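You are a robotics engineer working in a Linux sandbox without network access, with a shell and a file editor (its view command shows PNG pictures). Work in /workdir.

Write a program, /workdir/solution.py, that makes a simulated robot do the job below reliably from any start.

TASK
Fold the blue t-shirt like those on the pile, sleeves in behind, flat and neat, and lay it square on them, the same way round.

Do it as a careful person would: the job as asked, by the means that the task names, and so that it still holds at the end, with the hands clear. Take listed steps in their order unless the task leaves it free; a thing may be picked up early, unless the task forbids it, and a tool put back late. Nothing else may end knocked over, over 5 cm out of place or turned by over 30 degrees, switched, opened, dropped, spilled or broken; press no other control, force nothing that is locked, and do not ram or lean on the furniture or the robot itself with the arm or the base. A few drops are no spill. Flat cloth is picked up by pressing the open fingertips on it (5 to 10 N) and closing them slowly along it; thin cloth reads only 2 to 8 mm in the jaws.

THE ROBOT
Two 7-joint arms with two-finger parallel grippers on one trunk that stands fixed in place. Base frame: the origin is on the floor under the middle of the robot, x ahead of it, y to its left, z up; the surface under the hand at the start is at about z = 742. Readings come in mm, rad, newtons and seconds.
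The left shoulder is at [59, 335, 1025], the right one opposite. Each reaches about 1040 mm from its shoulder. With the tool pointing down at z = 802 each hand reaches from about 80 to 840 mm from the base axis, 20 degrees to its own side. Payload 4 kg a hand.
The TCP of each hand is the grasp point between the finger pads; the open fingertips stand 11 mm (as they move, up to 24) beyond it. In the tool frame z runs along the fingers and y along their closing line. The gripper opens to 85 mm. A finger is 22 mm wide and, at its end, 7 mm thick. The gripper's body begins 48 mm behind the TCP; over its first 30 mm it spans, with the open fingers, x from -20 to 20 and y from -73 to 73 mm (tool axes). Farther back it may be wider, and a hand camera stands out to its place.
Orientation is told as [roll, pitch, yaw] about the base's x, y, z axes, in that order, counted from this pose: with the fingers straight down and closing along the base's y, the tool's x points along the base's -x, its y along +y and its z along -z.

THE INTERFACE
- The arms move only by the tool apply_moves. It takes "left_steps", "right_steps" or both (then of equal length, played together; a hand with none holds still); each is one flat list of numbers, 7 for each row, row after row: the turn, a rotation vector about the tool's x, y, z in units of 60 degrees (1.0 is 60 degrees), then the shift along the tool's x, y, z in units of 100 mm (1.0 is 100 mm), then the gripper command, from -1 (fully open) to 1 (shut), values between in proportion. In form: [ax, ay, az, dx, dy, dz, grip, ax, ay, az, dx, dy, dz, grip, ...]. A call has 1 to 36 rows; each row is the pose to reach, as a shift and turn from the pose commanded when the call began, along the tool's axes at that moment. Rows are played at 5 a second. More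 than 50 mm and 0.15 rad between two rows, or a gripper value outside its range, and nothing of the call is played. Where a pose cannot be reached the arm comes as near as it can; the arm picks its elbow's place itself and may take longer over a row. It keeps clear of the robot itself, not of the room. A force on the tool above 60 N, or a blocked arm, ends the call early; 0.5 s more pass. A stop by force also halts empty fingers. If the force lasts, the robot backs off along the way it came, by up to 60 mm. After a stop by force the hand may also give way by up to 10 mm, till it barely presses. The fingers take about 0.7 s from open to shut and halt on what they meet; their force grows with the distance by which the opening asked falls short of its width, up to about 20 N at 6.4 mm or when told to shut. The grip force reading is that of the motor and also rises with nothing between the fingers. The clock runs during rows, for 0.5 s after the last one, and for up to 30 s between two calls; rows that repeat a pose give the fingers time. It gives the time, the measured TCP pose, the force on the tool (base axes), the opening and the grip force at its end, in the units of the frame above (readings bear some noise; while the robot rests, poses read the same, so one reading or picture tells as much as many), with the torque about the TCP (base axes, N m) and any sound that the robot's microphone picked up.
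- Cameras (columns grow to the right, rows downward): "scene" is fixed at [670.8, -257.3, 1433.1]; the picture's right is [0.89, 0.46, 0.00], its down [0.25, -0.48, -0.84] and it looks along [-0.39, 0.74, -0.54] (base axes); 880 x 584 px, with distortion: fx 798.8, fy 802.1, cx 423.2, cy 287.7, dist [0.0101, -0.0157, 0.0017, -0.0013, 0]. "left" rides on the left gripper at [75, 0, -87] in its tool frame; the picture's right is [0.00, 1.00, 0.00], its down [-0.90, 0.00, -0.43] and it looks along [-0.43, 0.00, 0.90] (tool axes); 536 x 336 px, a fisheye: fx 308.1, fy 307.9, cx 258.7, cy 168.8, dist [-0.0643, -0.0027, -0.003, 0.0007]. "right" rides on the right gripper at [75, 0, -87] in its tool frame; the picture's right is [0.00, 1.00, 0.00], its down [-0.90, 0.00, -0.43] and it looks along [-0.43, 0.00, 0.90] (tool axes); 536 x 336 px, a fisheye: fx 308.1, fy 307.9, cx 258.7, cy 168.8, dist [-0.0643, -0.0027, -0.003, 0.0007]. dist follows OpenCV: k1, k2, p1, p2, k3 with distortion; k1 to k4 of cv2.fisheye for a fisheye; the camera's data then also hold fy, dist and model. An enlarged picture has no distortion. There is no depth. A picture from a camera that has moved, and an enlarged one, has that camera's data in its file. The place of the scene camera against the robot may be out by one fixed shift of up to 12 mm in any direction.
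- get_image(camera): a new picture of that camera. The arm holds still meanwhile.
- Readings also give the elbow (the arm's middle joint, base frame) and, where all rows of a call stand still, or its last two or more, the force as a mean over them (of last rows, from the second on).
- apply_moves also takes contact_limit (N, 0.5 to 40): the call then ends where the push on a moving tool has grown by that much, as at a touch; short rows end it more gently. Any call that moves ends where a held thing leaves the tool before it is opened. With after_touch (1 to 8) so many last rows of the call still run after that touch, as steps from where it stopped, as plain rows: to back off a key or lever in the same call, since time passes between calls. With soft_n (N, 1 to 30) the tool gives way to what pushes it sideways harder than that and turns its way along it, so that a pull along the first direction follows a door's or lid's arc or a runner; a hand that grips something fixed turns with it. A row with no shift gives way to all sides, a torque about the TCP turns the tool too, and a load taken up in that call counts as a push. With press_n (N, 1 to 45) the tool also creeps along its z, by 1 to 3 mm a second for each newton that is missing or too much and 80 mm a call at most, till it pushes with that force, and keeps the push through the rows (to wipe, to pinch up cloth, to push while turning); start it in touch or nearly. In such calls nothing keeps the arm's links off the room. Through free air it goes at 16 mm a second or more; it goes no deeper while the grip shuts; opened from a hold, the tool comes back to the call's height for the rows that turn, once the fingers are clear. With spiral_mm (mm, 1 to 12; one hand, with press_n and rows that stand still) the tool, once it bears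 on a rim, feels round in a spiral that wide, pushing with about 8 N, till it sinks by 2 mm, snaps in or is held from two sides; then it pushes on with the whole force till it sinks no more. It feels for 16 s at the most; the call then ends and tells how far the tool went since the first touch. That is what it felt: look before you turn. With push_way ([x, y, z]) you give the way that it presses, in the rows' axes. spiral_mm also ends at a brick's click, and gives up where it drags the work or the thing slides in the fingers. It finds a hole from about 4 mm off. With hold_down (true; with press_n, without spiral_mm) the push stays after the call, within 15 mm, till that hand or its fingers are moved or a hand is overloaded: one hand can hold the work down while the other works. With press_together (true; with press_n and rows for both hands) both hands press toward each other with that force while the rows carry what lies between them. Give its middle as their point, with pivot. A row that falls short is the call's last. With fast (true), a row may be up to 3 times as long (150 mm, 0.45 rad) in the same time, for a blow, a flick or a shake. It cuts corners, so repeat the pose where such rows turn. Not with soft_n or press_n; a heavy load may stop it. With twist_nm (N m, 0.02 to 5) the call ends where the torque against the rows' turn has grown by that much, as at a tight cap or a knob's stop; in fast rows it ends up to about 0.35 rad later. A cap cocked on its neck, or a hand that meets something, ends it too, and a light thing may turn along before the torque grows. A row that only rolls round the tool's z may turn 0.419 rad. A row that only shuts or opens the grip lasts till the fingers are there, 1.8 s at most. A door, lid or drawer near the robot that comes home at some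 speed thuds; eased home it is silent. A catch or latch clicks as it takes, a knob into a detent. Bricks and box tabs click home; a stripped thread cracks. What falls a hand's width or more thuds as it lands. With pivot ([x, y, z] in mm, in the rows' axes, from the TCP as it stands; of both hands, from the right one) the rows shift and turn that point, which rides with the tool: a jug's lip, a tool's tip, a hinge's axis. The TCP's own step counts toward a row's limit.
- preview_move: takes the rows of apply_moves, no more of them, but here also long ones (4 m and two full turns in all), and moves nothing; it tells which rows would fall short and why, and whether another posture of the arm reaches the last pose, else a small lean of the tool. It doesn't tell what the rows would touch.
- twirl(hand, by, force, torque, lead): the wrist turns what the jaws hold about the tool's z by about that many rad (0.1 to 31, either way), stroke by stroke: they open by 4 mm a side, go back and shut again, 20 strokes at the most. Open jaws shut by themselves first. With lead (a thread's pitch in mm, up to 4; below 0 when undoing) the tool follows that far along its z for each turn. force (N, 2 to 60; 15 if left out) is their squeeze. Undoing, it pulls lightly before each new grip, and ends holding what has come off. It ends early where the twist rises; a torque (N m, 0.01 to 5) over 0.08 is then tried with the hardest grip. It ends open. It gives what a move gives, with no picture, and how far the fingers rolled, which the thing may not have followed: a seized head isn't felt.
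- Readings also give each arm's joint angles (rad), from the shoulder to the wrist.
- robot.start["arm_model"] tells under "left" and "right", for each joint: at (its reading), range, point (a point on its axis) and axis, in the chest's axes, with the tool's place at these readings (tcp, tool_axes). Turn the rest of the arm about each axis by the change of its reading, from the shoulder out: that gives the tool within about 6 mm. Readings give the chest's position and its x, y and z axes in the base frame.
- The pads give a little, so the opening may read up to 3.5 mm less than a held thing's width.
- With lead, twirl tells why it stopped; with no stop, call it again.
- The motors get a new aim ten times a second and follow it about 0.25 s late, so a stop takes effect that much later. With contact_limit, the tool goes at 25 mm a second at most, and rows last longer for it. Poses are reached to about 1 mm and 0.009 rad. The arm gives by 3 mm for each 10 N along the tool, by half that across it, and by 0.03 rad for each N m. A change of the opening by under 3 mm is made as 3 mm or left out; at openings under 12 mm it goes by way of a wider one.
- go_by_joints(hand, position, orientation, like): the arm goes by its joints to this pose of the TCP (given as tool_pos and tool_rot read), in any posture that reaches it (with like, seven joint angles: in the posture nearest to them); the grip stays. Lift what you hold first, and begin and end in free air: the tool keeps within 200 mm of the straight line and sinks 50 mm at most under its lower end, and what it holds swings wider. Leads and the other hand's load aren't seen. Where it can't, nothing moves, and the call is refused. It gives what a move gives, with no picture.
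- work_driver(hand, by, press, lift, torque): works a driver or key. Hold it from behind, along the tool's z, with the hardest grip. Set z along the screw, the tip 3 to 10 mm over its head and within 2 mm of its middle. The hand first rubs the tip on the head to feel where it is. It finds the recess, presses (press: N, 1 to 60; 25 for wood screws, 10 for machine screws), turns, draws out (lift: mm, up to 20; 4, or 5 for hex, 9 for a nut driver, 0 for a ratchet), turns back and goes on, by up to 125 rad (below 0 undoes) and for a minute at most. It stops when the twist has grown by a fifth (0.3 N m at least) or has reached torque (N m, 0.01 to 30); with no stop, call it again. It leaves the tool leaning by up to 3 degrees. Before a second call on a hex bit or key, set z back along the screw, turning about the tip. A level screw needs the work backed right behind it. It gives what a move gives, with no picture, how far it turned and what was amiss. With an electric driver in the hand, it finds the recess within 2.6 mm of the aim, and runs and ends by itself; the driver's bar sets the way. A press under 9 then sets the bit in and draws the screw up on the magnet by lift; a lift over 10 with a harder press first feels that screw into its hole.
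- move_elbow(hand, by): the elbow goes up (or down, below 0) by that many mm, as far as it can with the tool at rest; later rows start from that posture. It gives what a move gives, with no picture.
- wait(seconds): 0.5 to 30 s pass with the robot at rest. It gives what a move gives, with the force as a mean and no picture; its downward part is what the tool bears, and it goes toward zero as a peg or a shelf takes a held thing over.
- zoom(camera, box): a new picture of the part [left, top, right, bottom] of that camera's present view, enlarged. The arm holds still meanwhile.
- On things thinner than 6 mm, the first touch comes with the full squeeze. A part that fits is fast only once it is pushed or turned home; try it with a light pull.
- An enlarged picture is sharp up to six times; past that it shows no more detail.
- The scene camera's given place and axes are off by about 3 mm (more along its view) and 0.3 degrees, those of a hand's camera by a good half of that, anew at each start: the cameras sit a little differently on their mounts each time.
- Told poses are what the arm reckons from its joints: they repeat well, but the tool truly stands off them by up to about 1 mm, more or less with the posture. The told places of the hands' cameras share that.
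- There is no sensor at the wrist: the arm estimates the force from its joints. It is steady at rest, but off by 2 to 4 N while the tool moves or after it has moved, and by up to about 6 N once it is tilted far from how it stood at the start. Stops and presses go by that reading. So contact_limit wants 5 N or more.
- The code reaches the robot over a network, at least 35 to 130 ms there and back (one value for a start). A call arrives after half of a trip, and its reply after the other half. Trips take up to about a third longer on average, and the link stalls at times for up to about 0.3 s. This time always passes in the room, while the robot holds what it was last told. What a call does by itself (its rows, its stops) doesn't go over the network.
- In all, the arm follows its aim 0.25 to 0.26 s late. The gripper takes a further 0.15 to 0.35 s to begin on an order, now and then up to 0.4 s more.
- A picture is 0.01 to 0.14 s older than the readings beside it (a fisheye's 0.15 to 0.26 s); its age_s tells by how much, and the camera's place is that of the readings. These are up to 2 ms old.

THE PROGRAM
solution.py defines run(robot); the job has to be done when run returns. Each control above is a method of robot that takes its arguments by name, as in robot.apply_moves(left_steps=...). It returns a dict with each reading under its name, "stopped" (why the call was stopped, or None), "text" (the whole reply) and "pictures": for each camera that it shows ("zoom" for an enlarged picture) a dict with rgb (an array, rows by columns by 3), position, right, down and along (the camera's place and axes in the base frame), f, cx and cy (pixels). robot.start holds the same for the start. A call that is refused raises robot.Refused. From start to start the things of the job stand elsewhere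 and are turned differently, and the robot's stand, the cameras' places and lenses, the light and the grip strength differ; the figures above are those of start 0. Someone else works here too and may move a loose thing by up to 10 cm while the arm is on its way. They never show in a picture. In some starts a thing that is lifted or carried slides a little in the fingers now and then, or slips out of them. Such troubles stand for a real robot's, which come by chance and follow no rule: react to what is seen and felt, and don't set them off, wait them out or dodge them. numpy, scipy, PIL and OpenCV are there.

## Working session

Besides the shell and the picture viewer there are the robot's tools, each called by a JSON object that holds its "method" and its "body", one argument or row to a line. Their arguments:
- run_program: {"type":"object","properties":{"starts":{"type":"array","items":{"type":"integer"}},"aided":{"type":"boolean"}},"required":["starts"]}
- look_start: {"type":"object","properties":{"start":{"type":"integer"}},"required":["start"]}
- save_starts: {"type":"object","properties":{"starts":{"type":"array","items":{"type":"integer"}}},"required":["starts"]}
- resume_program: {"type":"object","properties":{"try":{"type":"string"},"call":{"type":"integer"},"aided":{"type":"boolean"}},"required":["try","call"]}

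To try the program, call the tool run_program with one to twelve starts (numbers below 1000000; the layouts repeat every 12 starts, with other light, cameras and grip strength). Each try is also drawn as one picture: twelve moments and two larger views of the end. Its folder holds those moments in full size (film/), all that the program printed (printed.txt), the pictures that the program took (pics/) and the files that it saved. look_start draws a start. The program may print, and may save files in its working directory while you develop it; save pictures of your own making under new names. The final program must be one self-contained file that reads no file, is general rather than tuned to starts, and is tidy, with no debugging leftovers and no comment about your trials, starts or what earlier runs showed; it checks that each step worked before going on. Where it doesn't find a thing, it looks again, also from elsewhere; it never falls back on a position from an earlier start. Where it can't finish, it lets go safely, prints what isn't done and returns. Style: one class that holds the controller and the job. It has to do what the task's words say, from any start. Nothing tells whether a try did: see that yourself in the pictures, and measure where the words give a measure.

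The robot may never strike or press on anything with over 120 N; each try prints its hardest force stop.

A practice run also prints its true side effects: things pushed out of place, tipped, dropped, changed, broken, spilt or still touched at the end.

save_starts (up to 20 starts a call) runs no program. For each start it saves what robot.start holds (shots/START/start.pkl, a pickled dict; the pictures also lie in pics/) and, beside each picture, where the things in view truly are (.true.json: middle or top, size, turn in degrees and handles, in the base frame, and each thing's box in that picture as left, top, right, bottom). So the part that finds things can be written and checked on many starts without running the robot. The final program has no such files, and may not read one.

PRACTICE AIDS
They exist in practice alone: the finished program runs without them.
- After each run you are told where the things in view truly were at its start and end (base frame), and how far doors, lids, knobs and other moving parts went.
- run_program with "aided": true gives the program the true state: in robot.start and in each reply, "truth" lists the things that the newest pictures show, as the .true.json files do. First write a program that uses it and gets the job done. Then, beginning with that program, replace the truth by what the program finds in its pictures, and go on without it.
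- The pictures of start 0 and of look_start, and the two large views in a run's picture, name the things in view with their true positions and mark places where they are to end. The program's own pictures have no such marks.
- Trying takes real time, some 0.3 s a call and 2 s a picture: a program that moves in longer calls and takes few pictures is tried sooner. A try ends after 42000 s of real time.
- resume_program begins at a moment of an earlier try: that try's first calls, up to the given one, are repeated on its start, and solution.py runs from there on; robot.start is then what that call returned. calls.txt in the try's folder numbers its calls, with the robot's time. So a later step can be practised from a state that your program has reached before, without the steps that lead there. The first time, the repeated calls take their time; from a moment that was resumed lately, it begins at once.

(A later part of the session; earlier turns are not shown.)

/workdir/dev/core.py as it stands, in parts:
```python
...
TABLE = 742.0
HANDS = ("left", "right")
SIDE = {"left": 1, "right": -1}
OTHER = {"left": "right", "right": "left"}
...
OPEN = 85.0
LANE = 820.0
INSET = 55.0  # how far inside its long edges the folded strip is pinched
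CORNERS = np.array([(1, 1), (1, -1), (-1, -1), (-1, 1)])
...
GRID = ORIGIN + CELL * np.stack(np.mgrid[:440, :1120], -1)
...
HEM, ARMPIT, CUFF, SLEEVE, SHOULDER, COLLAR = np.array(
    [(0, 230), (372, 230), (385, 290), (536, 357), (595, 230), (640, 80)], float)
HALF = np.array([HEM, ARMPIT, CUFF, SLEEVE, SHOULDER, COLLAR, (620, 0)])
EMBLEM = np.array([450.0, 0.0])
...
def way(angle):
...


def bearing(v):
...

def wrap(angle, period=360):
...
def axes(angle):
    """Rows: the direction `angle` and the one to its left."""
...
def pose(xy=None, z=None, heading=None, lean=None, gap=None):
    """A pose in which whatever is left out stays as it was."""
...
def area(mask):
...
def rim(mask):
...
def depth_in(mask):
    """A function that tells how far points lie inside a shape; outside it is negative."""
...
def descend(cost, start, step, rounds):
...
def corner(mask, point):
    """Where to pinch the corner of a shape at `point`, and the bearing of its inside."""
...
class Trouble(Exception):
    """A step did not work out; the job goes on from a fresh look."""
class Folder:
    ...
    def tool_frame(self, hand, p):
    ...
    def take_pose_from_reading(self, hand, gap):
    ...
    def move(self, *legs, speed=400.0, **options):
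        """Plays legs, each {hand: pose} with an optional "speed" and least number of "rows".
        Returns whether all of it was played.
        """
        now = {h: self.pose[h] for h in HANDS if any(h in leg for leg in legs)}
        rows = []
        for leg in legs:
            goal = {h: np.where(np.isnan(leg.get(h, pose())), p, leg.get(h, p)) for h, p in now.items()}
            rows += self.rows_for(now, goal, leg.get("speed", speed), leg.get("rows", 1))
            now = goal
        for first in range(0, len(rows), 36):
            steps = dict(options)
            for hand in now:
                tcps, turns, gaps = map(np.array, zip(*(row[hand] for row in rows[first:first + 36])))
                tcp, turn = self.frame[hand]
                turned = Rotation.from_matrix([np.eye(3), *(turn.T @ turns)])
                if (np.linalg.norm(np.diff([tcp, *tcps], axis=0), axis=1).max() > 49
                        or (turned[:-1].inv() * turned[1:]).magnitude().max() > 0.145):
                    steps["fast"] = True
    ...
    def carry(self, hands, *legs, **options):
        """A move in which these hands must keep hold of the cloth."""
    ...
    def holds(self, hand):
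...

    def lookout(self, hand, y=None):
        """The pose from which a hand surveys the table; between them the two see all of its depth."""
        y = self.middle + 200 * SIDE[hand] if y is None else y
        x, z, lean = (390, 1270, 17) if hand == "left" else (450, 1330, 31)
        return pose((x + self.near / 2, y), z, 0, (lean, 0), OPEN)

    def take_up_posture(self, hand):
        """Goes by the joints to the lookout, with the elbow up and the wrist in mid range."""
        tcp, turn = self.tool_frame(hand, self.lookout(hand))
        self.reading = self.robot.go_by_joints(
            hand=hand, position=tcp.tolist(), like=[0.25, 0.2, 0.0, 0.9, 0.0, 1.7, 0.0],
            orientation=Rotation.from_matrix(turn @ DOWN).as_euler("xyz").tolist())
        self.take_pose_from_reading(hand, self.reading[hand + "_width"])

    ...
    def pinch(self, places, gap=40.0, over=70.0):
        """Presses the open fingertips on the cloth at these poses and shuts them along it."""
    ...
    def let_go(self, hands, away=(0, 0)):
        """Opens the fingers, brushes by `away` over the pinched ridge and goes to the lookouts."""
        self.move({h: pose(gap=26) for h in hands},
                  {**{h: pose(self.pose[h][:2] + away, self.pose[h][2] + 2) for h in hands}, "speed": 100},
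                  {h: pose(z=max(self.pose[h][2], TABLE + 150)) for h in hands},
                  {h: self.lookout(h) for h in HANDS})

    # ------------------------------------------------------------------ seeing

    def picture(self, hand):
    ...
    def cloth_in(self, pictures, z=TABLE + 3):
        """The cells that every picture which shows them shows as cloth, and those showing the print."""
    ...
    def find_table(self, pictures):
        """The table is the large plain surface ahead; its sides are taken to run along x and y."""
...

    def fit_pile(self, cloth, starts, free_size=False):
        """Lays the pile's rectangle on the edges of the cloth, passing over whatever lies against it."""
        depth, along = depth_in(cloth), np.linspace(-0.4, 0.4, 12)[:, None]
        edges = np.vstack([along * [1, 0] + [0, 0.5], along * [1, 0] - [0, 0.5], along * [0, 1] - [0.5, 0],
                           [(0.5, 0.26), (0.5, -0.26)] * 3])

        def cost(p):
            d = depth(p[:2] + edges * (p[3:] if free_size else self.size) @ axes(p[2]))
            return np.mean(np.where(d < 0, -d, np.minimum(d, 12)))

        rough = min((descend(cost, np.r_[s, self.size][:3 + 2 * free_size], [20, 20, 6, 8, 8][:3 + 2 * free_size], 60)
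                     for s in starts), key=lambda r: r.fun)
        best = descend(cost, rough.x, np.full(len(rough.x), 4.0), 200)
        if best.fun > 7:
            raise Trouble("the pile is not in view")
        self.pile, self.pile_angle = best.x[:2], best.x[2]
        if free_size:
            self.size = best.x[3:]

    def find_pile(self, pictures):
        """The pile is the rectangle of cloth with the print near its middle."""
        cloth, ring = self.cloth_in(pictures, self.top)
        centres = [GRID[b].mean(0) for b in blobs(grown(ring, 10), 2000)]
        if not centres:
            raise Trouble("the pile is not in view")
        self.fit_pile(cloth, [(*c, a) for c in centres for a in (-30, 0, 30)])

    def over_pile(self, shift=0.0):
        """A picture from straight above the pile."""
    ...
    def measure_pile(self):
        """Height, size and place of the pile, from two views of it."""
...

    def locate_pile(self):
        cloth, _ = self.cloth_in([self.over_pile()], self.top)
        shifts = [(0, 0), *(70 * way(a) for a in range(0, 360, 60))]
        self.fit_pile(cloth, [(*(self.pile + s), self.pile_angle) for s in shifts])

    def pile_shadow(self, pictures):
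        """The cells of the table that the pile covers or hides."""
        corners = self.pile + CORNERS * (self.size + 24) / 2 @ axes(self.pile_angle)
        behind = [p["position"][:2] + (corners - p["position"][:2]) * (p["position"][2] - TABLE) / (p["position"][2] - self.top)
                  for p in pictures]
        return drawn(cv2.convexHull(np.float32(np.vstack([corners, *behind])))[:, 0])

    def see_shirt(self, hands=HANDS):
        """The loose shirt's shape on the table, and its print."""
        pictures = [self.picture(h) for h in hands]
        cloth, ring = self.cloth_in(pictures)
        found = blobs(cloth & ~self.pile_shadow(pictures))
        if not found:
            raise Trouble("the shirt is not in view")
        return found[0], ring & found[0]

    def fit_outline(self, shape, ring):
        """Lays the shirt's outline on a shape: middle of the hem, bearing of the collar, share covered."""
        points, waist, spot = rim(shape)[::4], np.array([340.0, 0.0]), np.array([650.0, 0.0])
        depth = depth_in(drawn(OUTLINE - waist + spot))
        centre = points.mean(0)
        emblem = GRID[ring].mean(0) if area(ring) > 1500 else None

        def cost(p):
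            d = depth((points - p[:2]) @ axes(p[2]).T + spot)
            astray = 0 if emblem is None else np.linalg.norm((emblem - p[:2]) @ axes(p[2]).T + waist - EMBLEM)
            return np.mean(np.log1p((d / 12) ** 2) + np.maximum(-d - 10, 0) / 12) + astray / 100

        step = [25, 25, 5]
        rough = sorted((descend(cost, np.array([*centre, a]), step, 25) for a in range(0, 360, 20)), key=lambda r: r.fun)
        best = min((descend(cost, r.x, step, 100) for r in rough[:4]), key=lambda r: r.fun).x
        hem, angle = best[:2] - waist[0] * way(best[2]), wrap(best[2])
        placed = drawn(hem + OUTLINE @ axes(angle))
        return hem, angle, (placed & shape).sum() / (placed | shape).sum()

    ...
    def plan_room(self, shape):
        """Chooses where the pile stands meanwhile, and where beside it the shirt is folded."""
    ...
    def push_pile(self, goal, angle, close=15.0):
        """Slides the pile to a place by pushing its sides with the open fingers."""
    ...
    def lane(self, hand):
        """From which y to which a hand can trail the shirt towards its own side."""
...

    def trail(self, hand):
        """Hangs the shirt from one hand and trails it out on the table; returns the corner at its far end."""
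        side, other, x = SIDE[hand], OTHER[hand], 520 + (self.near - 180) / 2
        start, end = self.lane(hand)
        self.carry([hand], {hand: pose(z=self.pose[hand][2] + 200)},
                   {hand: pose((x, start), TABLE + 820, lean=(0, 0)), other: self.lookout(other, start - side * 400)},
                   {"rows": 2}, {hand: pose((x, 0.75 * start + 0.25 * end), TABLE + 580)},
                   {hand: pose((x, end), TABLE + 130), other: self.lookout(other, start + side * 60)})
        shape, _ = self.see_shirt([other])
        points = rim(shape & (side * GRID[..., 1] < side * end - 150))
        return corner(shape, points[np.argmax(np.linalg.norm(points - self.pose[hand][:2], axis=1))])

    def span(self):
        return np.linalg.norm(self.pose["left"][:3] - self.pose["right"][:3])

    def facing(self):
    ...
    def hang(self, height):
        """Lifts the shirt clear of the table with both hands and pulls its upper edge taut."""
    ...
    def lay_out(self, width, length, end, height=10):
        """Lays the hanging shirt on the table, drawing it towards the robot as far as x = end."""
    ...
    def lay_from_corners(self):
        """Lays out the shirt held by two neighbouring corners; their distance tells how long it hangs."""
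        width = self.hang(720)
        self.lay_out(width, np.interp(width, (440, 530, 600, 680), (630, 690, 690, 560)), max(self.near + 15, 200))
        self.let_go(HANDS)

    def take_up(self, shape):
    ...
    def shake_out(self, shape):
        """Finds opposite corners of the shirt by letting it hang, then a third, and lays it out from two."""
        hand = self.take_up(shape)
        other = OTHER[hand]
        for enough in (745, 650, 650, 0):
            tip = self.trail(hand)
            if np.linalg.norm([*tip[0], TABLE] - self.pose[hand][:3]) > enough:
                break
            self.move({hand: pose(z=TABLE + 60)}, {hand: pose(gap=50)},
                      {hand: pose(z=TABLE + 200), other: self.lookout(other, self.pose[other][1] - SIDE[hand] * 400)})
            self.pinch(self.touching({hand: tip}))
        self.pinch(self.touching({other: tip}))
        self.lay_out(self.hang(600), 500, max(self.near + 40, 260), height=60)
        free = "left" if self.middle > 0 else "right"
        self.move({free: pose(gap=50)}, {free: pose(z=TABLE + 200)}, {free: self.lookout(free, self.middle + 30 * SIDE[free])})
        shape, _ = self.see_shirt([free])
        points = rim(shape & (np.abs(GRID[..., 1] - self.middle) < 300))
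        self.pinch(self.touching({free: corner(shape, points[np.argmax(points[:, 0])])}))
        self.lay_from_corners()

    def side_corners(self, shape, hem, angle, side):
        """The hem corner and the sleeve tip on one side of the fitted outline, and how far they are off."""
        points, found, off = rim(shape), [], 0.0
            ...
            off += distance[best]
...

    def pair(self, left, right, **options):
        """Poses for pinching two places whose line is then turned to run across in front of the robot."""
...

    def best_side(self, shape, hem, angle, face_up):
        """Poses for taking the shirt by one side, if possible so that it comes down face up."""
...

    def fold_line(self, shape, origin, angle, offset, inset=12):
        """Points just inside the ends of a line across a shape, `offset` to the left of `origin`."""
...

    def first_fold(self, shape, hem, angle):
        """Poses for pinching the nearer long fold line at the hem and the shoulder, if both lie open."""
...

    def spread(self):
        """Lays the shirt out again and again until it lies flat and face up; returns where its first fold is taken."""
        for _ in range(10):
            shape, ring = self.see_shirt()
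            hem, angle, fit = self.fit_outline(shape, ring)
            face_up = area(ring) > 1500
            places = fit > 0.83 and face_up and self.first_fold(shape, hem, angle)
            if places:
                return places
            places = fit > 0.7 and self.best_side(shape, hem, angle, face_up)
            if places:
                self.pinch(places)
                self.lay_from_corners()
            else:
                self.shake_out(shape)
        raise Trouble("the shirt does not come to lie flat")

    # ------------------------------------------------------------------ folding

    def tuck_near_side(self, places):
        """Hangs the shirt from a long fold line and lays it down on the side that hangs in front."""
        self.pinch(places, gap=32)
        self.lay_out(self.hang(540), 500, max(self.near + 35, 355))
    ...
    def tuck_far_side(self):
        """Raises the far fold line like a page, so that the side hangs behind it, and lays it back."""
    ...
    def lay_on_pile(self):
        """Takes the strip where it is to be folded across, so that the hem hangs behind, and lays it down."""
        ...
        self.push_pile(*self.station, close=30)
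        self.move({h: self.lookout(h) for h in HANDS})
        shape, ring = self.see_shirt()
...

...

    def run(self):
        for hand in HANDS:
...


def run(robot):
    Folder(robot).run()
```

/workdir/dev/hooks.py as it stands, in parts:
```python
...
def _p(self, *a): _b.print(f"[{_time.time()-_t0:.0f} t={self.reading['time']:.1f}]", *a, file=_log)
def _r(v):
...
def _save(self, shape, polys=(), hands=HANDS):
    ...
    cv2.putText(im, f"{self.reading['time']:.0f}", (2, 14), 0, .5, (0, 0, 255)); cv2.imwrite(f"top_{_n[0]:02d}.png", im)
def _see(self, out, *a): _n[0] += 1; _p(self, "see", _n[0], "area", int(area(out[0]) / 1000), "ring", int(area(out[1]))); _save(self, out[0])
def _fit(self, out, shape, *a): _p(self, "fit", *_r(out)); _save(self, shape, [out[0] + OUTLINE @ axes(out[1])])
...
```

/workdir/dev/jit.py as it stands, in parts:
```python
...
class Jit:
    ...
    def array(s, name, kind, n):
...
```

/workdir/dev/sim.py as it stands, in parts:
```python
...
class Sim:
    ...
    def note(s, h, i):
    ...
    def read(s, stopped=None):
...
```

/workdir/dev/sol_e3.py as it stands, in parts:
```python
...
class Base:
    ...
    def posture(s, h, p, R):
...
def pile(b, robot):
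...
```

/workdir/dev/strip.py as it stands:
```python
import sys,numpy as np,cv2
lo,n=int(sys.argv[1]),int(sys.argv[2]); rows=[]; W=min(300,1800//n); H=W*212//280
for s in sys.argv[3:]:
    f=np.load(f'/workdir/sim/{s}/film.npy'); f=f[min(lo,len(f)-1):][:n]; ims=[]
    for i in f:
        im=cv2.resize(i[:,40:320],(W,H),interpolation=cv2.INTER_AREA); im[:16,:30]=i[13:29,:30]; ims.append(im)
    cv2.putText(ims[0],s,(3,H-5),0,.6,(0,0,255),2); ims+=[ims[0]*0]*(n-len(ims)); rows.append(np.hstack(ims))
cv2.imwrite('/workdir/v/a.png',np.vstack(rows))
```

View /workdir/v/s.png

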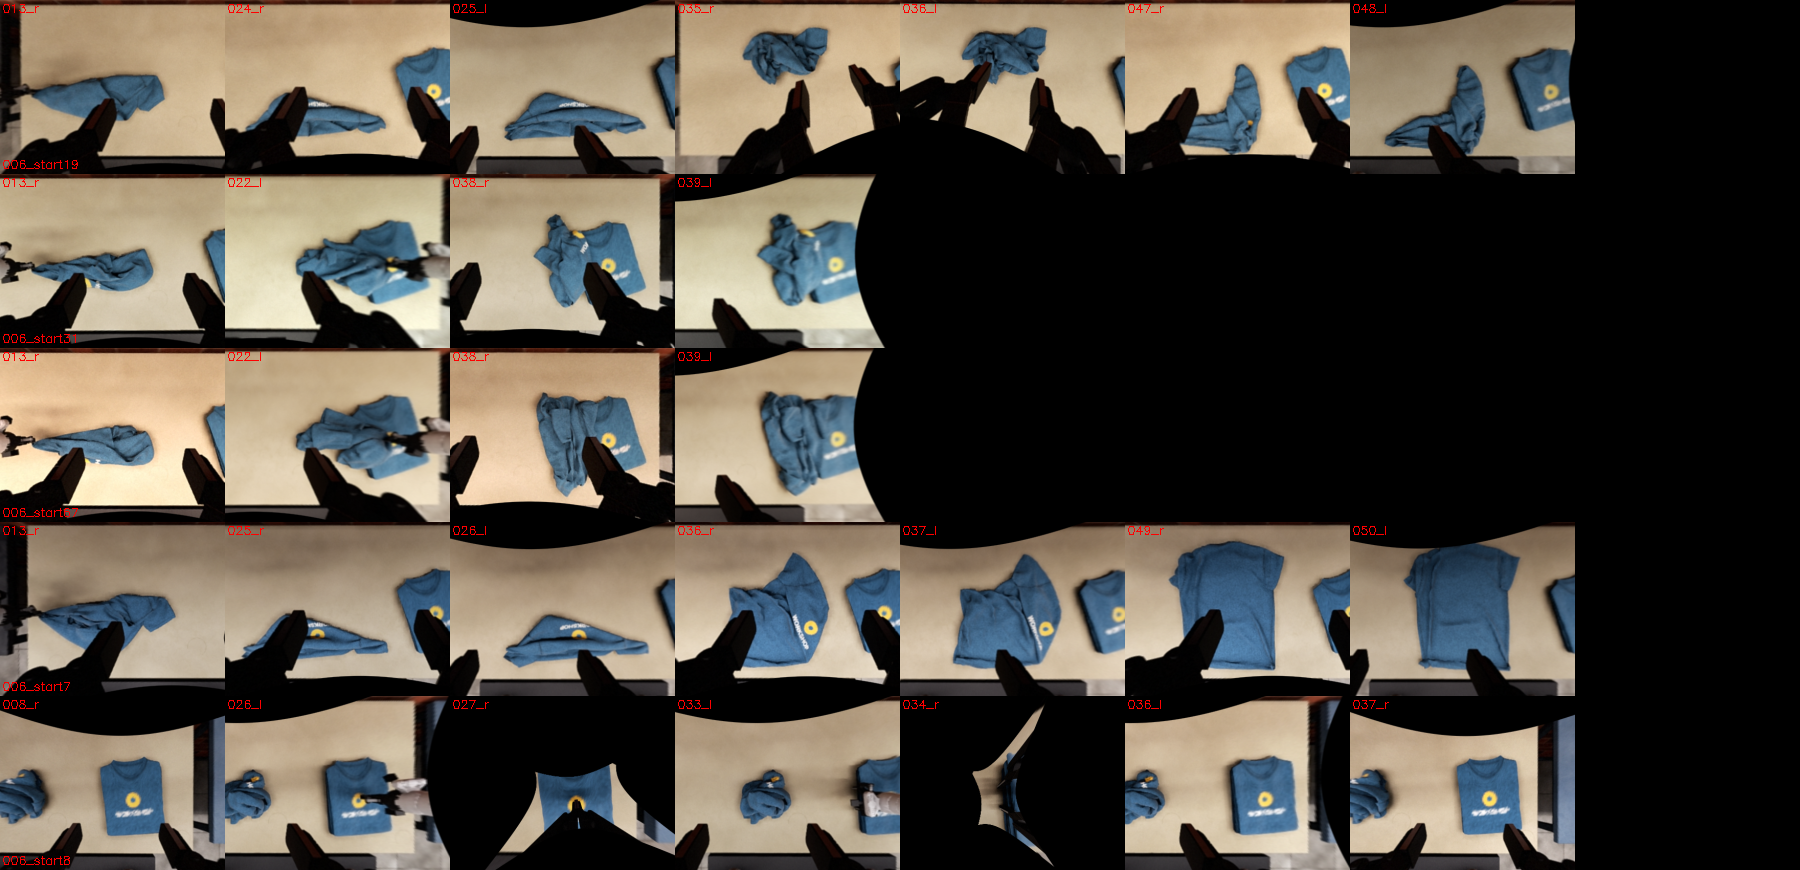

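View /workdir/v/a.png

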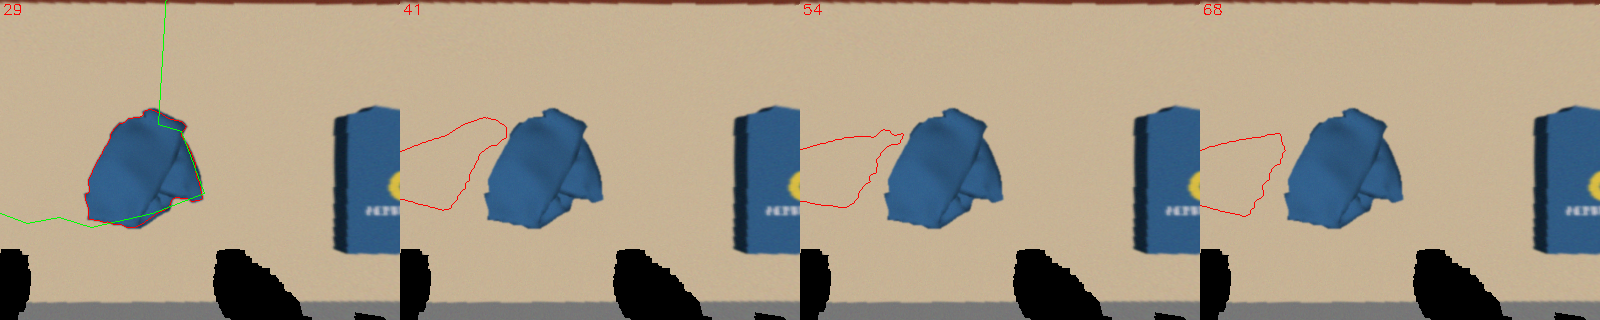

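```bash
cd /workdir; python3 - <<'EOF'
s=open('dev/core.py').read()
def rep(a,b,n=1):
    global s
    assert s.count(a)==n,(a,s.count(a)); s=s.replace(a,b)
def between(a,b,new):
    global s
    i=s.index(a); j=s.index(b,i); s=s[:i]+new+s[j:]
between('    def lookout(self','    def take_up_posture','''    def lookout(self, hand, y=None, far=False):
        """A pose from which a hand surveys the table, or the far part and the near edge of it."""
        y = self.middle + 200 * SIDE[hand] if y is None else y
        x, z, lean = (450, 1330, 31) if far else (390, 1270, 17)
        return pose((x + self.near / 2, y), z, 0, (lean, 0), OPEN)

    def lookouts(self, shift=0.0, apart=400.0):
        """A leg to poses from which the two hands between them see the table's whole depth."""
        return {h: self.lookout(h, self.middle + shift + SIDE[h] * apart / 2, far=h == "right") for h in HANDS}

''')
rep('self.tool_frame(hand, self.lookout(hand))','self.tool_frame(hand, self.lookouts()[hand])')
rep('''                  {h: self.lookout(h) for h in HANDS})

    # ---''','''                  self.lookouts())

    def recover(self):
        """Puts down whatever is held, well on the table, and brings the arms back to their usual posture."""
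        for hand in HANDS:
            self.take_pose_from_reading(hand, self.pose[hand][6])
        holding = [h for h in HANDS if self.pose[h][6] < 10 and self.holds(h)]
        if holding:
            shift = self.middle - np.mean([self.pose[h][1] for h in holding])
            self.move({h: pose(z=max(self.pose[h][2], TABLE + 400)) for h in holding},
                      {h: pose((self.near + 300, self.pose[h][1] + shift), lean=(0, 0)) for h in holding},
                      {h: pose(z=TABLE + 100) for h in holding})
        self.move({h: pose(gap=OPEN) for h in HANDS}, {h: pose(z=max(self.pose[h][2], TABLE + 250)) for h in HANDS})
        if not self.move(self.lookouts()) or max(abs(self.reading[h + "_joint angles"][2]) for h in HANDS) > 1:
            for hand in HANDS:
                self.take_up_posture(hand)

    # ---''')
rep('self.move({h: self.lookout(h) for h in HANDS})','self.move(self.lookouts())',2)
# pile finding
rep('''        if best.fun > 7:
            raise Trouble("the pile is not in view")
        self.pile, self.pile_angle = best.x[:2], best.x[2]''','''        if best.fun > tolerance:
            raise Trouble("the pile is not in view")
        self.pile, self.pile_angle = best.x[:2], best.x[2]''')
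rep('def fit_pile(self, cloth, starts, free_size=False):','def fit_pile(self, cloth, starts, free_size=False, tolerance=7):')
rep('for c in centres for a in (-30, 0, 30)])','for c in centres for a in (-30, 0, 30)], tolerance=11)')
between('    def locate_pile(self','    def pile_shadow','''    def locate_pile(self):
        """Brings the pile's place up to date, and searches for it if it has gone from there."""
        cloth, _ = self.cloth_in([self.over_pile()], self.top)
        shifts = [(0, 0), *(70 * way(a) for a in range(0, 360, 60))]
        try:
            self.fit_pile(cloth, [(*(self.pile + s), self.pile_angle) for s in shifts])
        except Trouble:
            self.survey()

    def survey(self):
        """Finds the table and the pile, looking from further places until it has them."""
        pictures = []
        for apart in (400, 1000, 700):
            self.move(self.lookouts(-self.middle, apart))
            pictures += [self.picture(h) for h in HANDS]
            self.find_table(pictures)
            try:
                self.find_pile(pictures[-2:])
                return self.measure_pile()
            except Trouble:
                continue
        raise Trouble("the pile is nowhere to be seen")

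''')
rep('''    def fit_outline(self''','''    def find_shirt(self):
        """Like see_shirt, but from the lookouts, and from further places if it is not in view there."""
        for shift in (0, 300, -300):
            self.move(self.lookouts(np.clip(self.middle + shift, -400, 400) - self.middle))
            try:
                return self.see_shirt()
            except Trouble:
                continue
        raise Trouble("the shirt is nowhere to be seen")

    def fit_outline(self''')
# trail
between('    def trail(self','    def span(self','''    def trail(self, hand):
        """Hangs the shirt from one hand and trails it out on the table; returns the corner at its far end."""
        side, other, x = SIDE[hand], OTHER[hand], 520 + (self.near - 180) / 2
        start, end = self.lane(hand)
        down = [{hand: pose((x, start + share * (end - start)), TABLE + 820 - 690 * share), "speed": speed}
                for share, speed in ((0.05, 130), (0.2, 270), (1, 400))]
        down[-1][other] = self.lookout(other, start + side * 120)
        self.carry([hand], {hand: pose(z=self.pose[hand][2] + 200)},
                   {hand: pose((x, start), TABLE + 820, lean=(0, 0)), other: self.lookout(other, start - side * 400)},
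                   {"rows": 3}, *down)
        shape, _ = self.see_shirt([other])
        points = rim(shape)
        return corner(shape, points[np.argmax(np.linalg.norm(points - self.pose[hand][:2], axis=1))])

''')
rep('self.lay_out(self.hang(600), 500, max(self.near + 40, 260), height=60)','self.lay_out(self.hang(600), 500, max(self.near + 110, 300), height=60)')
rep('''self.lookout(free, self.middle + 30 * SIDE[free])})
        shape, _ = self.see_shirt([free])''','''self.lookout(free, self.middle + 30 * SIDE[free], far=True)})
        shape, _ = self.see_shirt([free])''')
between('    def first_fold(self','    def spread(self','''    def first_fold(self, shape, ring, hem, angle):
        """Poses for pinching the nearer long fold line at the hem and the shoulder, if both lie open."""
        side, depth = [1, 1 if way(angle + 90)[0] < 0 else -1], depth_in(shape)
        offset, ends = self.size[1] / 2 + 5, []
        shoulder = np.interp(offset, HALF[:3:-1, 1], HALF[:3:-1, 0])
        for end, edge, marks in (((12, offset), [(0, 30), HEM, (180, HEM[1])], []),
                                 ((shoulder - 12, offset), [COLLAR * [1, -1], *HALF[:2:-1]], [EMBLEM])):
            line = (np.vstack([np.linspace(a, b, 10) for a, b in zip(edge, edge[1:])]) - end) * side

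            def cost(p):
                astray = [np.linalg.norm(p[:2] + (m - end) * side @ axes(p[2]) - GRID[ring].mean(0)) for m in marks]
                return np.mean(np.minimum(np.abs(depth(p[:2] + line @ axes(p[2]))), 30)) + 0.3 * sum(astray)

            best = min((descend(cost, np.r_[hem + np.multiply(end, side) @ axes(angle), angle + turn], [15, 15, 5], 150)
                        for turn in (-12, 0, 12)), key=lambda r: r.fun)
            self.note("part", best.x, best.fun)
            if best.fun > 11:
                return None
            inward = way(best.x[2] + 180 * len(marks))
            ends.append((best.x[:2] + (12 - depth(best.x[None, :2])) * inward, best.x[2]))
        return self.pair(*ends[::-side[1]], give=20)

''')
rep('''            shape, ring = self.see_shirt()
            hem, angle, fit = self.fit_outline(shape, ring)
            face_up = area(ring) > 1500
            places = fit > 0.83 and face_up and self.first_fold(shape, hem, angle)''','''            shape, ring = self.find_shirt()
            hem, angle, fit = self.fit_outline(shape, ring)
            face_up = area(ring) > 1500
            places = fit > 0.74 and face_up and self.first_fold(shape, ring, hem, angle)''')
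between('    def run(self):','def run(robot)','''    def note(self, *a):
        pass

    def run(self):
        for hand in HANDS:
            self.take_up_posture(hand)
        self.survey()
        self.plan_room(self.find_shirt()[0])
        if self.side * (self.station[0][1] - self.pile[1]) < 0:
            self.push_pile(*self.station)
        for _ in range(8):
            try:
                self.tuck_near_side(self.spread())
                self.tuck_far_side()
                self.lay_on_pile()
                self.push_pile(*self.home, close=25)
                return
            except Trouble as trouble:
                print(trouble)
                self.recover()


''')
rep('''        for first in range(0, len(rows), 36):''','''        if all(np.allclose(now[h], self.pose[h]) for h in now) and len(rows) == 1:
            return True
        for first in range(0, len(rows), 36):''')
open('dev/core.py','w').write(s)
h=open('dev/hooks.py').read()
h=h.replace('''def _see(self, out, *a): _n[0] += 1; _p(self, "see", _n[0], "area", int(area(out[0]) / 1000), "ring", int(area(out[1]))); _save(self, out[0])''','''def _see(self, out, hands=HANDS): _n[0] += 1; _p(self, "see", _n[0], "area", int(area(out[0]) / 1000), "ring", int(area(out[1]))); _save(self, out[0], hands=hands)
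Folder.note = lambda self, *a: _p(self, *_r(a))''')
open('dev/hooks.py','w').write(h)
EOF
(G=1 STOP=tuck_near_side ./loc "0 1 2 3 4 5 6 7 8 9 10 11" limit=300 | sed 's/over(.*KB/KB/' )
```

```text
RESULT 1 bad t=16 awake=1 KB=4000 wall=2 warn: [] EXC 
RESULT 0 bad t=123 awake=67 KB=7000 wall=25 warn: []  l:17,600 l:h- r:s+ l:s- l:h+ r:s+
RESULT 2 bad t=149 awake=89 KB=7000 wall=33 warn: []  l:-100,614 l:h+&-88,0 l:103,634&-222,588 l:h+ r:s- l:s+ l:s- r:h-
RESULT 4 bad t=242 awake=163 KB=7000 wall=57 warn: []  l:-75,585&-87,623 l:160,10&h- l:-67,618 l:138,6&h- r:74,625 l:s- l:h+ r:186,443 l:166,568 l:h- r:s+&245,587 l:-133,607 l:h+ r:s+&301,561
RESULT 3 bad t=300 awake=187 KB=7000 wall=72 warn: []  l:-213,162&h-&-199,202 l:s+ l:-150,13&-106,0&-180,62 l:236,576&139,623 r:h-&-155,31&-166,69 l:s- l:198,582 l:-227,47&-135,6&-99,15 l:s+ l:-230,76&h-&-159,0 r:s+&289,527 l:s- l:s+&279,546 l:-223,74&h-&-150,5 l:288,559 l:-204,43&-165,5&-119,10&-35,0&-171,77
RESULT 6 bad t=91 awake=52 KB=4000 wall=18 warn: []  l:-224,114 l:s+ r:h- l:s-
RESULT 7 bad t=116 awake=67 KB=7000 wall=23 warn: []  l:-140,490&-135,530 l:h+ r:s- l:s+ l:h+ r:s+
RESULT 5 bad t=300 awake=196 KB=7000 wall=59 warn: []  l:230,141&140,609 l:h- r:318,462 l:s- l:-269,509 l:h+ r:-285,569&s- l:300,521 l:s- r:h- l:s- r:h- l:s- r:h- l:s- r:h- l:s- r:h- l:s- r:h-
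RESULT 8 bad t=110 awake=64 KB=7000 wall=23 warn: ['arm low']  l:-88,618 l:h+ r:s- l:s+ l:h+ r:s+
RESULT 10 bad t=119 awake=73 KB=7000 wall=25 warn: ['arms close']  l:215,119 l:s- r:h+ l:s+ l:s- r:h-
RESULT 9 bad t=214 awake=138 KB=4000 wall=45 warn: []  r:-45,498&-22,553&17,561 r:h+&h- r:116,621 r:-69,11 l:s+ l:s- l:s- r:-90,37 l:s- r:-112,101 l:s- r:-137,78&-96,101 l:s- r:-149,11
RESULT 11 bad t=300 awake=200 KB=2000 wall=80 warn: []  l:-73,27&-72,78&-72,125&165,319 l:-239,584&-274,567 r:h+ l:s+ l:-296,503&-215,529 l:h+&h+ r:-233,581&-280,554 l:s+ l:150,5&225,50&209,78 l:-263,572&s- l:182,15&h+ l:-175,611&-258,571&s- r:h+ l:s+ l:-196,579&-306,533&-220,537&-171,545 l:178,19&h+
```

```bash
cd /workdir; tail -4 sim/1/out.txt | cut -c1-200; cat sim/1/log.txt | tail -5; for s in 5 9; do echo == $s; grep -h "fit\|TROUBLE\|part" sim/$s/log.txt | tail -12; done; python3 dev/strip.py 2 12 3 4 5 9 11
```

```text
    raise Trouble("the pile is nowhere to be seen")
<run_path>.Trouble: the pile is nowhere to be seen

RESULT 1 bad t=16 awake=1 over(near,far,right,left)=[-13, -97, -332, 348] neck=[-11, 227] up=0.59 top=76 pile=0/0 maxF=0 KB=4000
[1 t=13.9] TROUBLE in find_pile the pile is not in view
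[1 t=15.4]   mv l[478, 500, 1270, 0, 17, 0, 85] F1,-1 w85.0 r[538, -500, 1330, 0, 31, 0, 85] F-0,-2 w85.0  
[1 t=15.4] TROUBLE in find_pile the pile is not in view
[1 t=16.5]   mv l[478, 350, 1270, 0, 17, 0, 85] F0,1 w85.0 r[538, -350, 1330, 0, 31, 0, 85] F0,2 w85.0  
[2 t=16.5] TROUBLE in find_pile the pile is not in view
== 5
[45 t=220.9] fit [434, 39] 79.79 0.77
[46 t=220.9] part [325, 82, 83] 10.24
[46 t=220.9] part [406, 665, 79] 21.65
[50 t=243.6] fit [415, 26] 77.42 0.82
[50 t=243.6] part [401, 60, 80] 9.64
[50 t=243.6] part [429, 641, 71] 14.34
[54 t=267.4] fit [401, 26] 76.57 0.79
[54 t=267.4] part [343, 70, 80] 9.69
[54 t=267.4] part [424, 641, 70] 12.94
[57 t=290.7] fit [396, 10] 75.52 0.77
[57 t=290.7] part [329, 56, 81] 10.13
[58 t=290.7] part [429, 628, 69] 14.97
== 9
[2 t=19.7] fit [732, -892] 83.04 0.13
[27 t=121.7] fit [316, -345] 60.63 0.86
[27 t=121.7] part [309, -301, 54] 13.4
[31 t=144.0] fit [325, -348] 62.63 0.79
[32 t=144.0] part [320, -242, 55] 16.15
[35 t=166.5] fit [334, -386] 64.4 0.76
[36 t=166.5] part [232, -321, 45] 27.09
[40 t=189.7] fit [313, -381] 62.3 0.73
[44 t=213.7] fit [382, -333] 69.62 0.85
[44 t=213.7] part [353, -287, 79] 9.03
[44 t=213.7] part [467, 285, 67] 6.48
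```

View /workdir/v/a.png

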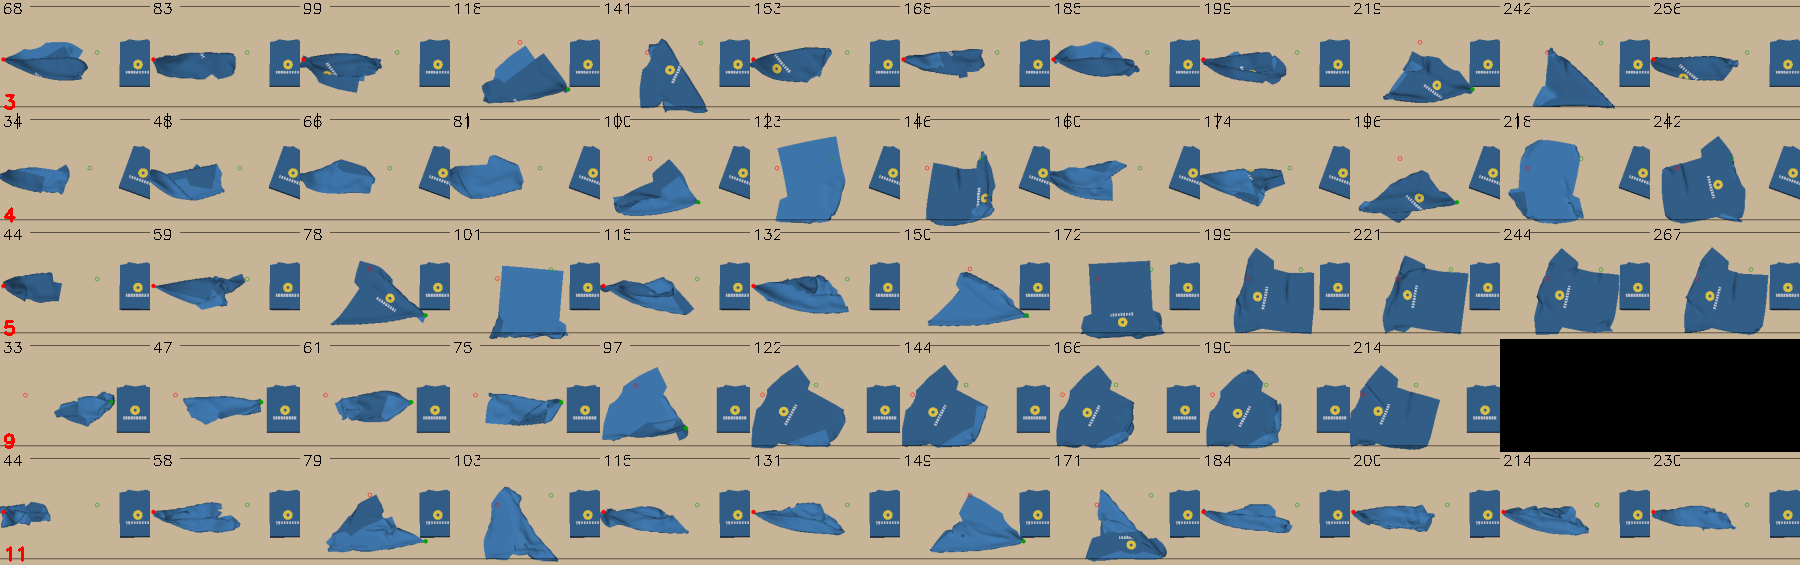

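```bash
cd /workdir; ./loc 1 limit=40 pics=2 > /dev/null; python3 -c "
import cv2,numpy as np
cv2.imwrite('v/a.png',np.hstack([cv2.imread(f'sim/1/00{i}_right.png') for i in (2,4,6)]))"; ls shots/1 shots/1/pics
```

```text
shots/1:
pics
start.pkl

shots/1/pics:
000_left.json
000_left.png
000_left.true.json
000_right.json
000_right.png
000_right.true.json
000_scene.json
000_scene.png
000_scene.true.json
```

View /workdir/v/a.png

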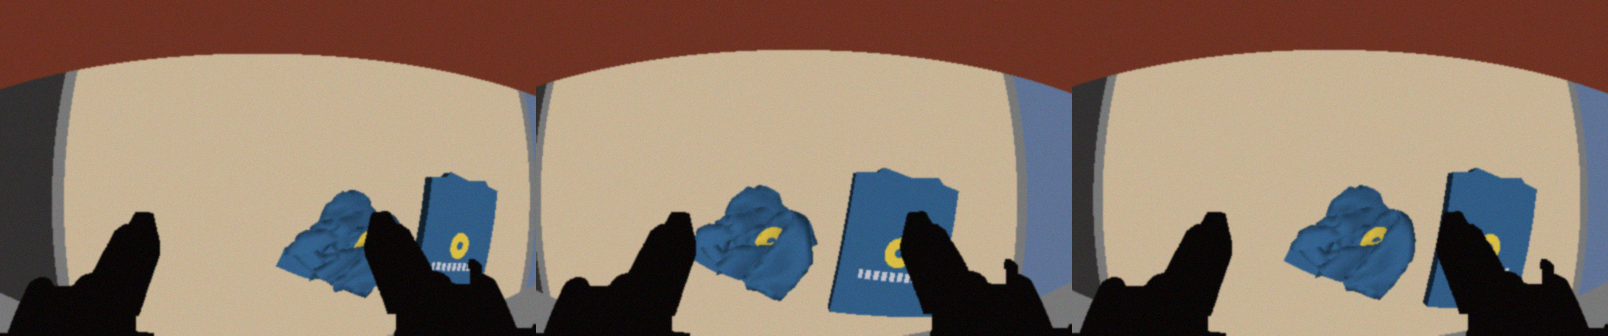

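```bash
cd /workdir; python3 - <<'EOF'
s=open('dev/core.py').read()
def rep(a,b,n=1):
    global s
    assert s.count(a)==n,(a,s.count(a)); s=s.replace(a,b)
def between(a,b,new):
    global s
    i=s.index(a); j=s.index(b,i); s=s[:i]+new+s[j:]
between('        for apart in (400, 1000, 700):','            except Trouble:','''        for leg in (self.lookouts(-self.middle), {h: self.lookout(h, 600 * SIDE[h]) for h in HANDS},
                    {h: self.lookout(h, 400 * SIDE[h], far=True) for h in HANDS}):
            self.move(leg)
            pictures += [self.picture(h) for h in HANDS]
            self.find_table(pictures)
            try:
                self.find_pile(pictures)
                return self.measure_pile()
''')
rep('def lookouts(self, shift=0.0, apart=400.0):','def lookouts(self, shift=0.0):')
rep('SIDE[h] * apart / 2','SIDE[h] * 200')
rep('''        width = self.hang(720)
        self.lay_out(width, np.interp''','''        width = self.hang(720)
        if 490 < width < 600:  # held by one side, whose armpit must not be pulled straight
            width -= SLACK
        self.lay_out(width, np.interp''')
rep('LANE = 820.0','LANE = 820.0\nSLACK = 28.0')
between('    def side_corners(self','    def pair(self','''    def outline_corner(self, shape, hem, angle, own, outwards):
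        """The shape's corner at the point `own` of the fitted outline, and how far it is off."""
        points = rim(shape)
        distance = np.linalg.norm(points - hem - own @ axes(angle), axis=1)
        best = np.argmax(points @ (outwards @ axes(angle)) - 0.3 * distance)
        return corner(shape, points[best]), max(distance[best] - 25, 0)

''')
between('    def best_side(self','    def fold_line(self','''    def best_edge(self, shape, hem, angle, face_up):
        """Poses for taking the shirt by a side or the hem, best by a side so that it comes down face up."""
        hems, sleeves = ({side: self.outline_corner(shape, hem, angle, own * [1, side], np.multiply(outwards, [1, side]))
                          for side in (1, -1)} for own, outwards in ((HEM, (-0.7, 0.7)), (SLEEVE, (0.4, 0.9))))
        choices = []
        for side in (1, -1):
            for ends, detour in (((hems[side], sleeves[side]), (side < 0) != face_up),
                                 ((sleeves[side], hems[side]), (side > 0) != face_up), ((hems[side], hems[-side]), 1.2)):
                places = self.pair(*(place for place, _ in ends))
                if places:
                    choices.append((sum(off for _, off in ends) + 50 * detour + self.chance.normal(0, 8), places))
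        return min(choices, key=lambda c: c[0])[1] if choices else None

    def free_hem(self, shape):
        """Poses for taking the two ends of a straight edge that has the hem's length and square corners."""
        points = cv2.approxPolyDP(np.float32(rim(shape)), 14, True)[:, 0].astype(float)
        edges = np.roll(points, -1, axis=0) - points
        lengths = np.linalg.norm(edges, axis=1)
        turns = np.array([abs(wrap(bearing(a) - bearing(b))) for a, b in zip(edges, np.roll(edges, 1, axis=0))])
        for i in np.argsort(np.abs(lengths - 2 * HEM[1])):
            j = (i + 1) % len(points)
            if (abs(lengths[i] - 2 * HEM[1] + 10) < 45 and min(lengths[i - 1], lengths[j]) > 90
                    and np.abs(turns[[i, j]] - 90).max() < 25):
                ends = sorted((corner(shape, points[k]) for k in (i, j)), key=lambda c: -c[0][1])
                return self.pair(*ends) or self.pair(*ends[::-1])
        return None

''')
between('    def spread(self','    # ---','''    def spread(self):
        """Lays the shirt out again and again until it lies flat and face up; returns where its first fold is taken."""
        lays = misfits = 0
        for _ in range(14):
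            shape, ring = self.find_shirt()
            hem, angle, fit = self.fit_outline(shape, ring)
            face_up = area(ring) > 1500
            places = fit > 0.74 and face_up and self.first_fold(shape, ring, hem, angle)
            if places:
                return places
            misfits += fit < 0.72
            places = self.best_edge(shape, hem, angle, face_up) if fit > 0.72 else self.free_hem(shape)
            if places and lays < 5 and misfits < 3:
                lays += 1
                self.pinch(places)
                self.lay_from_corners()
            else:
                lays = misfits = 0
                self.shake_out(shape)
        raise Trouble("the shirt does not come to lie flat")

''')
open('dev/core.py','w').write(s)
EOF
(G=1 STOP=tuck_near_side ./loc "0 1 2 4 5 6 7 8 9 10 15 23" limit=260 | sed 's/over(.*KB/KB/' ); grep -h "part" sim/{0,1,2,4,5,6,7,8,9,10,15,23}/log.txt | awk '{printf "%s ", $NF}'
```

```text
RESULT 0 bad t=123 awake=67 KB=7000 wall=24 warn: []  l:17,600 l:h- r:s+ l:s- l:h+ r:s+
RESULT 1 bad t=135 awake=82 KB=4000 wall=29 warn: []  r:h+ r:-163,604&-256,569 r:164,8 l:-276,565 l:s+ l:s- r:h-
RESULT 2 bad t=149 awake=89 KB=7000 wall=31 warn: []  l:-100,614 l:h+&-88,0 l:103,634&-222,588 l:h+ r:s- l:s+ l:s- r:h-
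RESULT 4 bad t=252 awake=159 KB=7000 wall=47 warn: []  l:-75,585&-87,623 l:160,10&h- l:-67,618 l:138,6&h- r:74,625 l:s- l:h- r:s- l:h+ r:s+ l:h+ r:s+ l:h+ r:s+ l:h+ r:s+
RESULT 6 bad t=91 awake=52 KB=4000 wall=18 warn: []  l:-224,114 l:s+ r:h- l:s-
RESULT 5 bad t=260 awake=168 KB=7000 wall=49 warn: []  l:230,141&140,609 l:h- r:318,462 l:s- l:h- r:h+ l:h+ r:329,497 l:h+ r:s+ l:h+ r:s+ l:h+ r:s+ l:h+ l:-205,591&-249,567&s- r:h+
RESULT 7 bad t=116 awake=67 KB=7000 wall=22 warn: []  l:-140,490&-135,530 l:h+ r:s- l:s+ l:s- r:h-
RESULT 8 bad t=111 awake=65 KB=7000 wall=20 warn: []  l:-88,618 l:h+ r:s- l:s+ l:s- r:h-
RESULT 9 bad t=170 awake=105 KB=4000 wall=37 warn: []  r:-45,498&-22,553&17,561 r:h+&h- r:116,621 r:-69,11 l:s+ l:s- l:s+ r:h+&209,78 l:s- r:h-
RESULT 10 bad t=188 awake=119 KB=7000 wall=38 warn: ['arms close']  l:215,119 l:s- r:h+ l:s+ l:s+ r:h+ l:s+ r:188,26 l:s+ r:h+ l:s- r:h-
RESULT 15 bad t=203 awake=127 KB=7000 wall=48 warn: []  l:316,471&188,327 l:s- r:h+&230,115 l:289,546 l:233,572 l:h- r:s+&293,565 l:s- l:h+ r:s+
RESULT 23 bad t=260 awake=159 KB=2000 wall=57 warn: []  l:-161,432&-134,451&-171,498 l:h+ r:s- l:s+ l:s- r:h- l:s- r:h- l:s- r:h- l:s- r:-178,15 l:s- r:-175,23 l:s- l:h+&215,62 r:-300,548&s-
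2.88 6.79 4.01 6.69 1.43 25.32 10.14 9.8 4.44 13.47 5.31 13.43 3.28 13.35 4.18 9.63 8.31 15.44 1.31 17.08 1.47 15.51 0.89 15.36 1.2 16.05 6.14 5.57 1.5 26.0 3.44 6.66 1.14 26.04 4.41 7.0 13.4 9.22 5.48 7.39 8.79 2.83 6.15 1.52 26.25 9.46 18.24 9.78 17.92 9.55 19.28 10.47 12.44 8.87 12.92 
```

```bash
cd /workdir; python3 -c "
import cv2,numpy as np,glob
rows=[]
for s in (4,5,10,23):
    fs=sorted(glob.glob(f'sim/{s}/top_*.png'))[-8:]
    ims=[cv2.resize(cv2.imread(f),(300,240),interpolation=cv2.INTER_AREA) for f in (fs[-6:] if s in (4,10) else fs[:6])]
    rows.append(np.hstack(ims))
cv2.imwrite('v/a.png',np.vstack(rows))"; grep -h "lay_out" sim/{4,5,10,23}/log.txt | awk '{printf "%s ", $5}'
```

```text
658.94 461.67 622.37 614.56 641.3 615.15 611.32 768.56 710.41 466.25 515.58 546.55 563.99 601.62 749.27 780.37 628.5 607.6 564.76 606.78 607.49 793.27 710.16 615.81 615.0 630.33 604.81 549.84 745.11 
```

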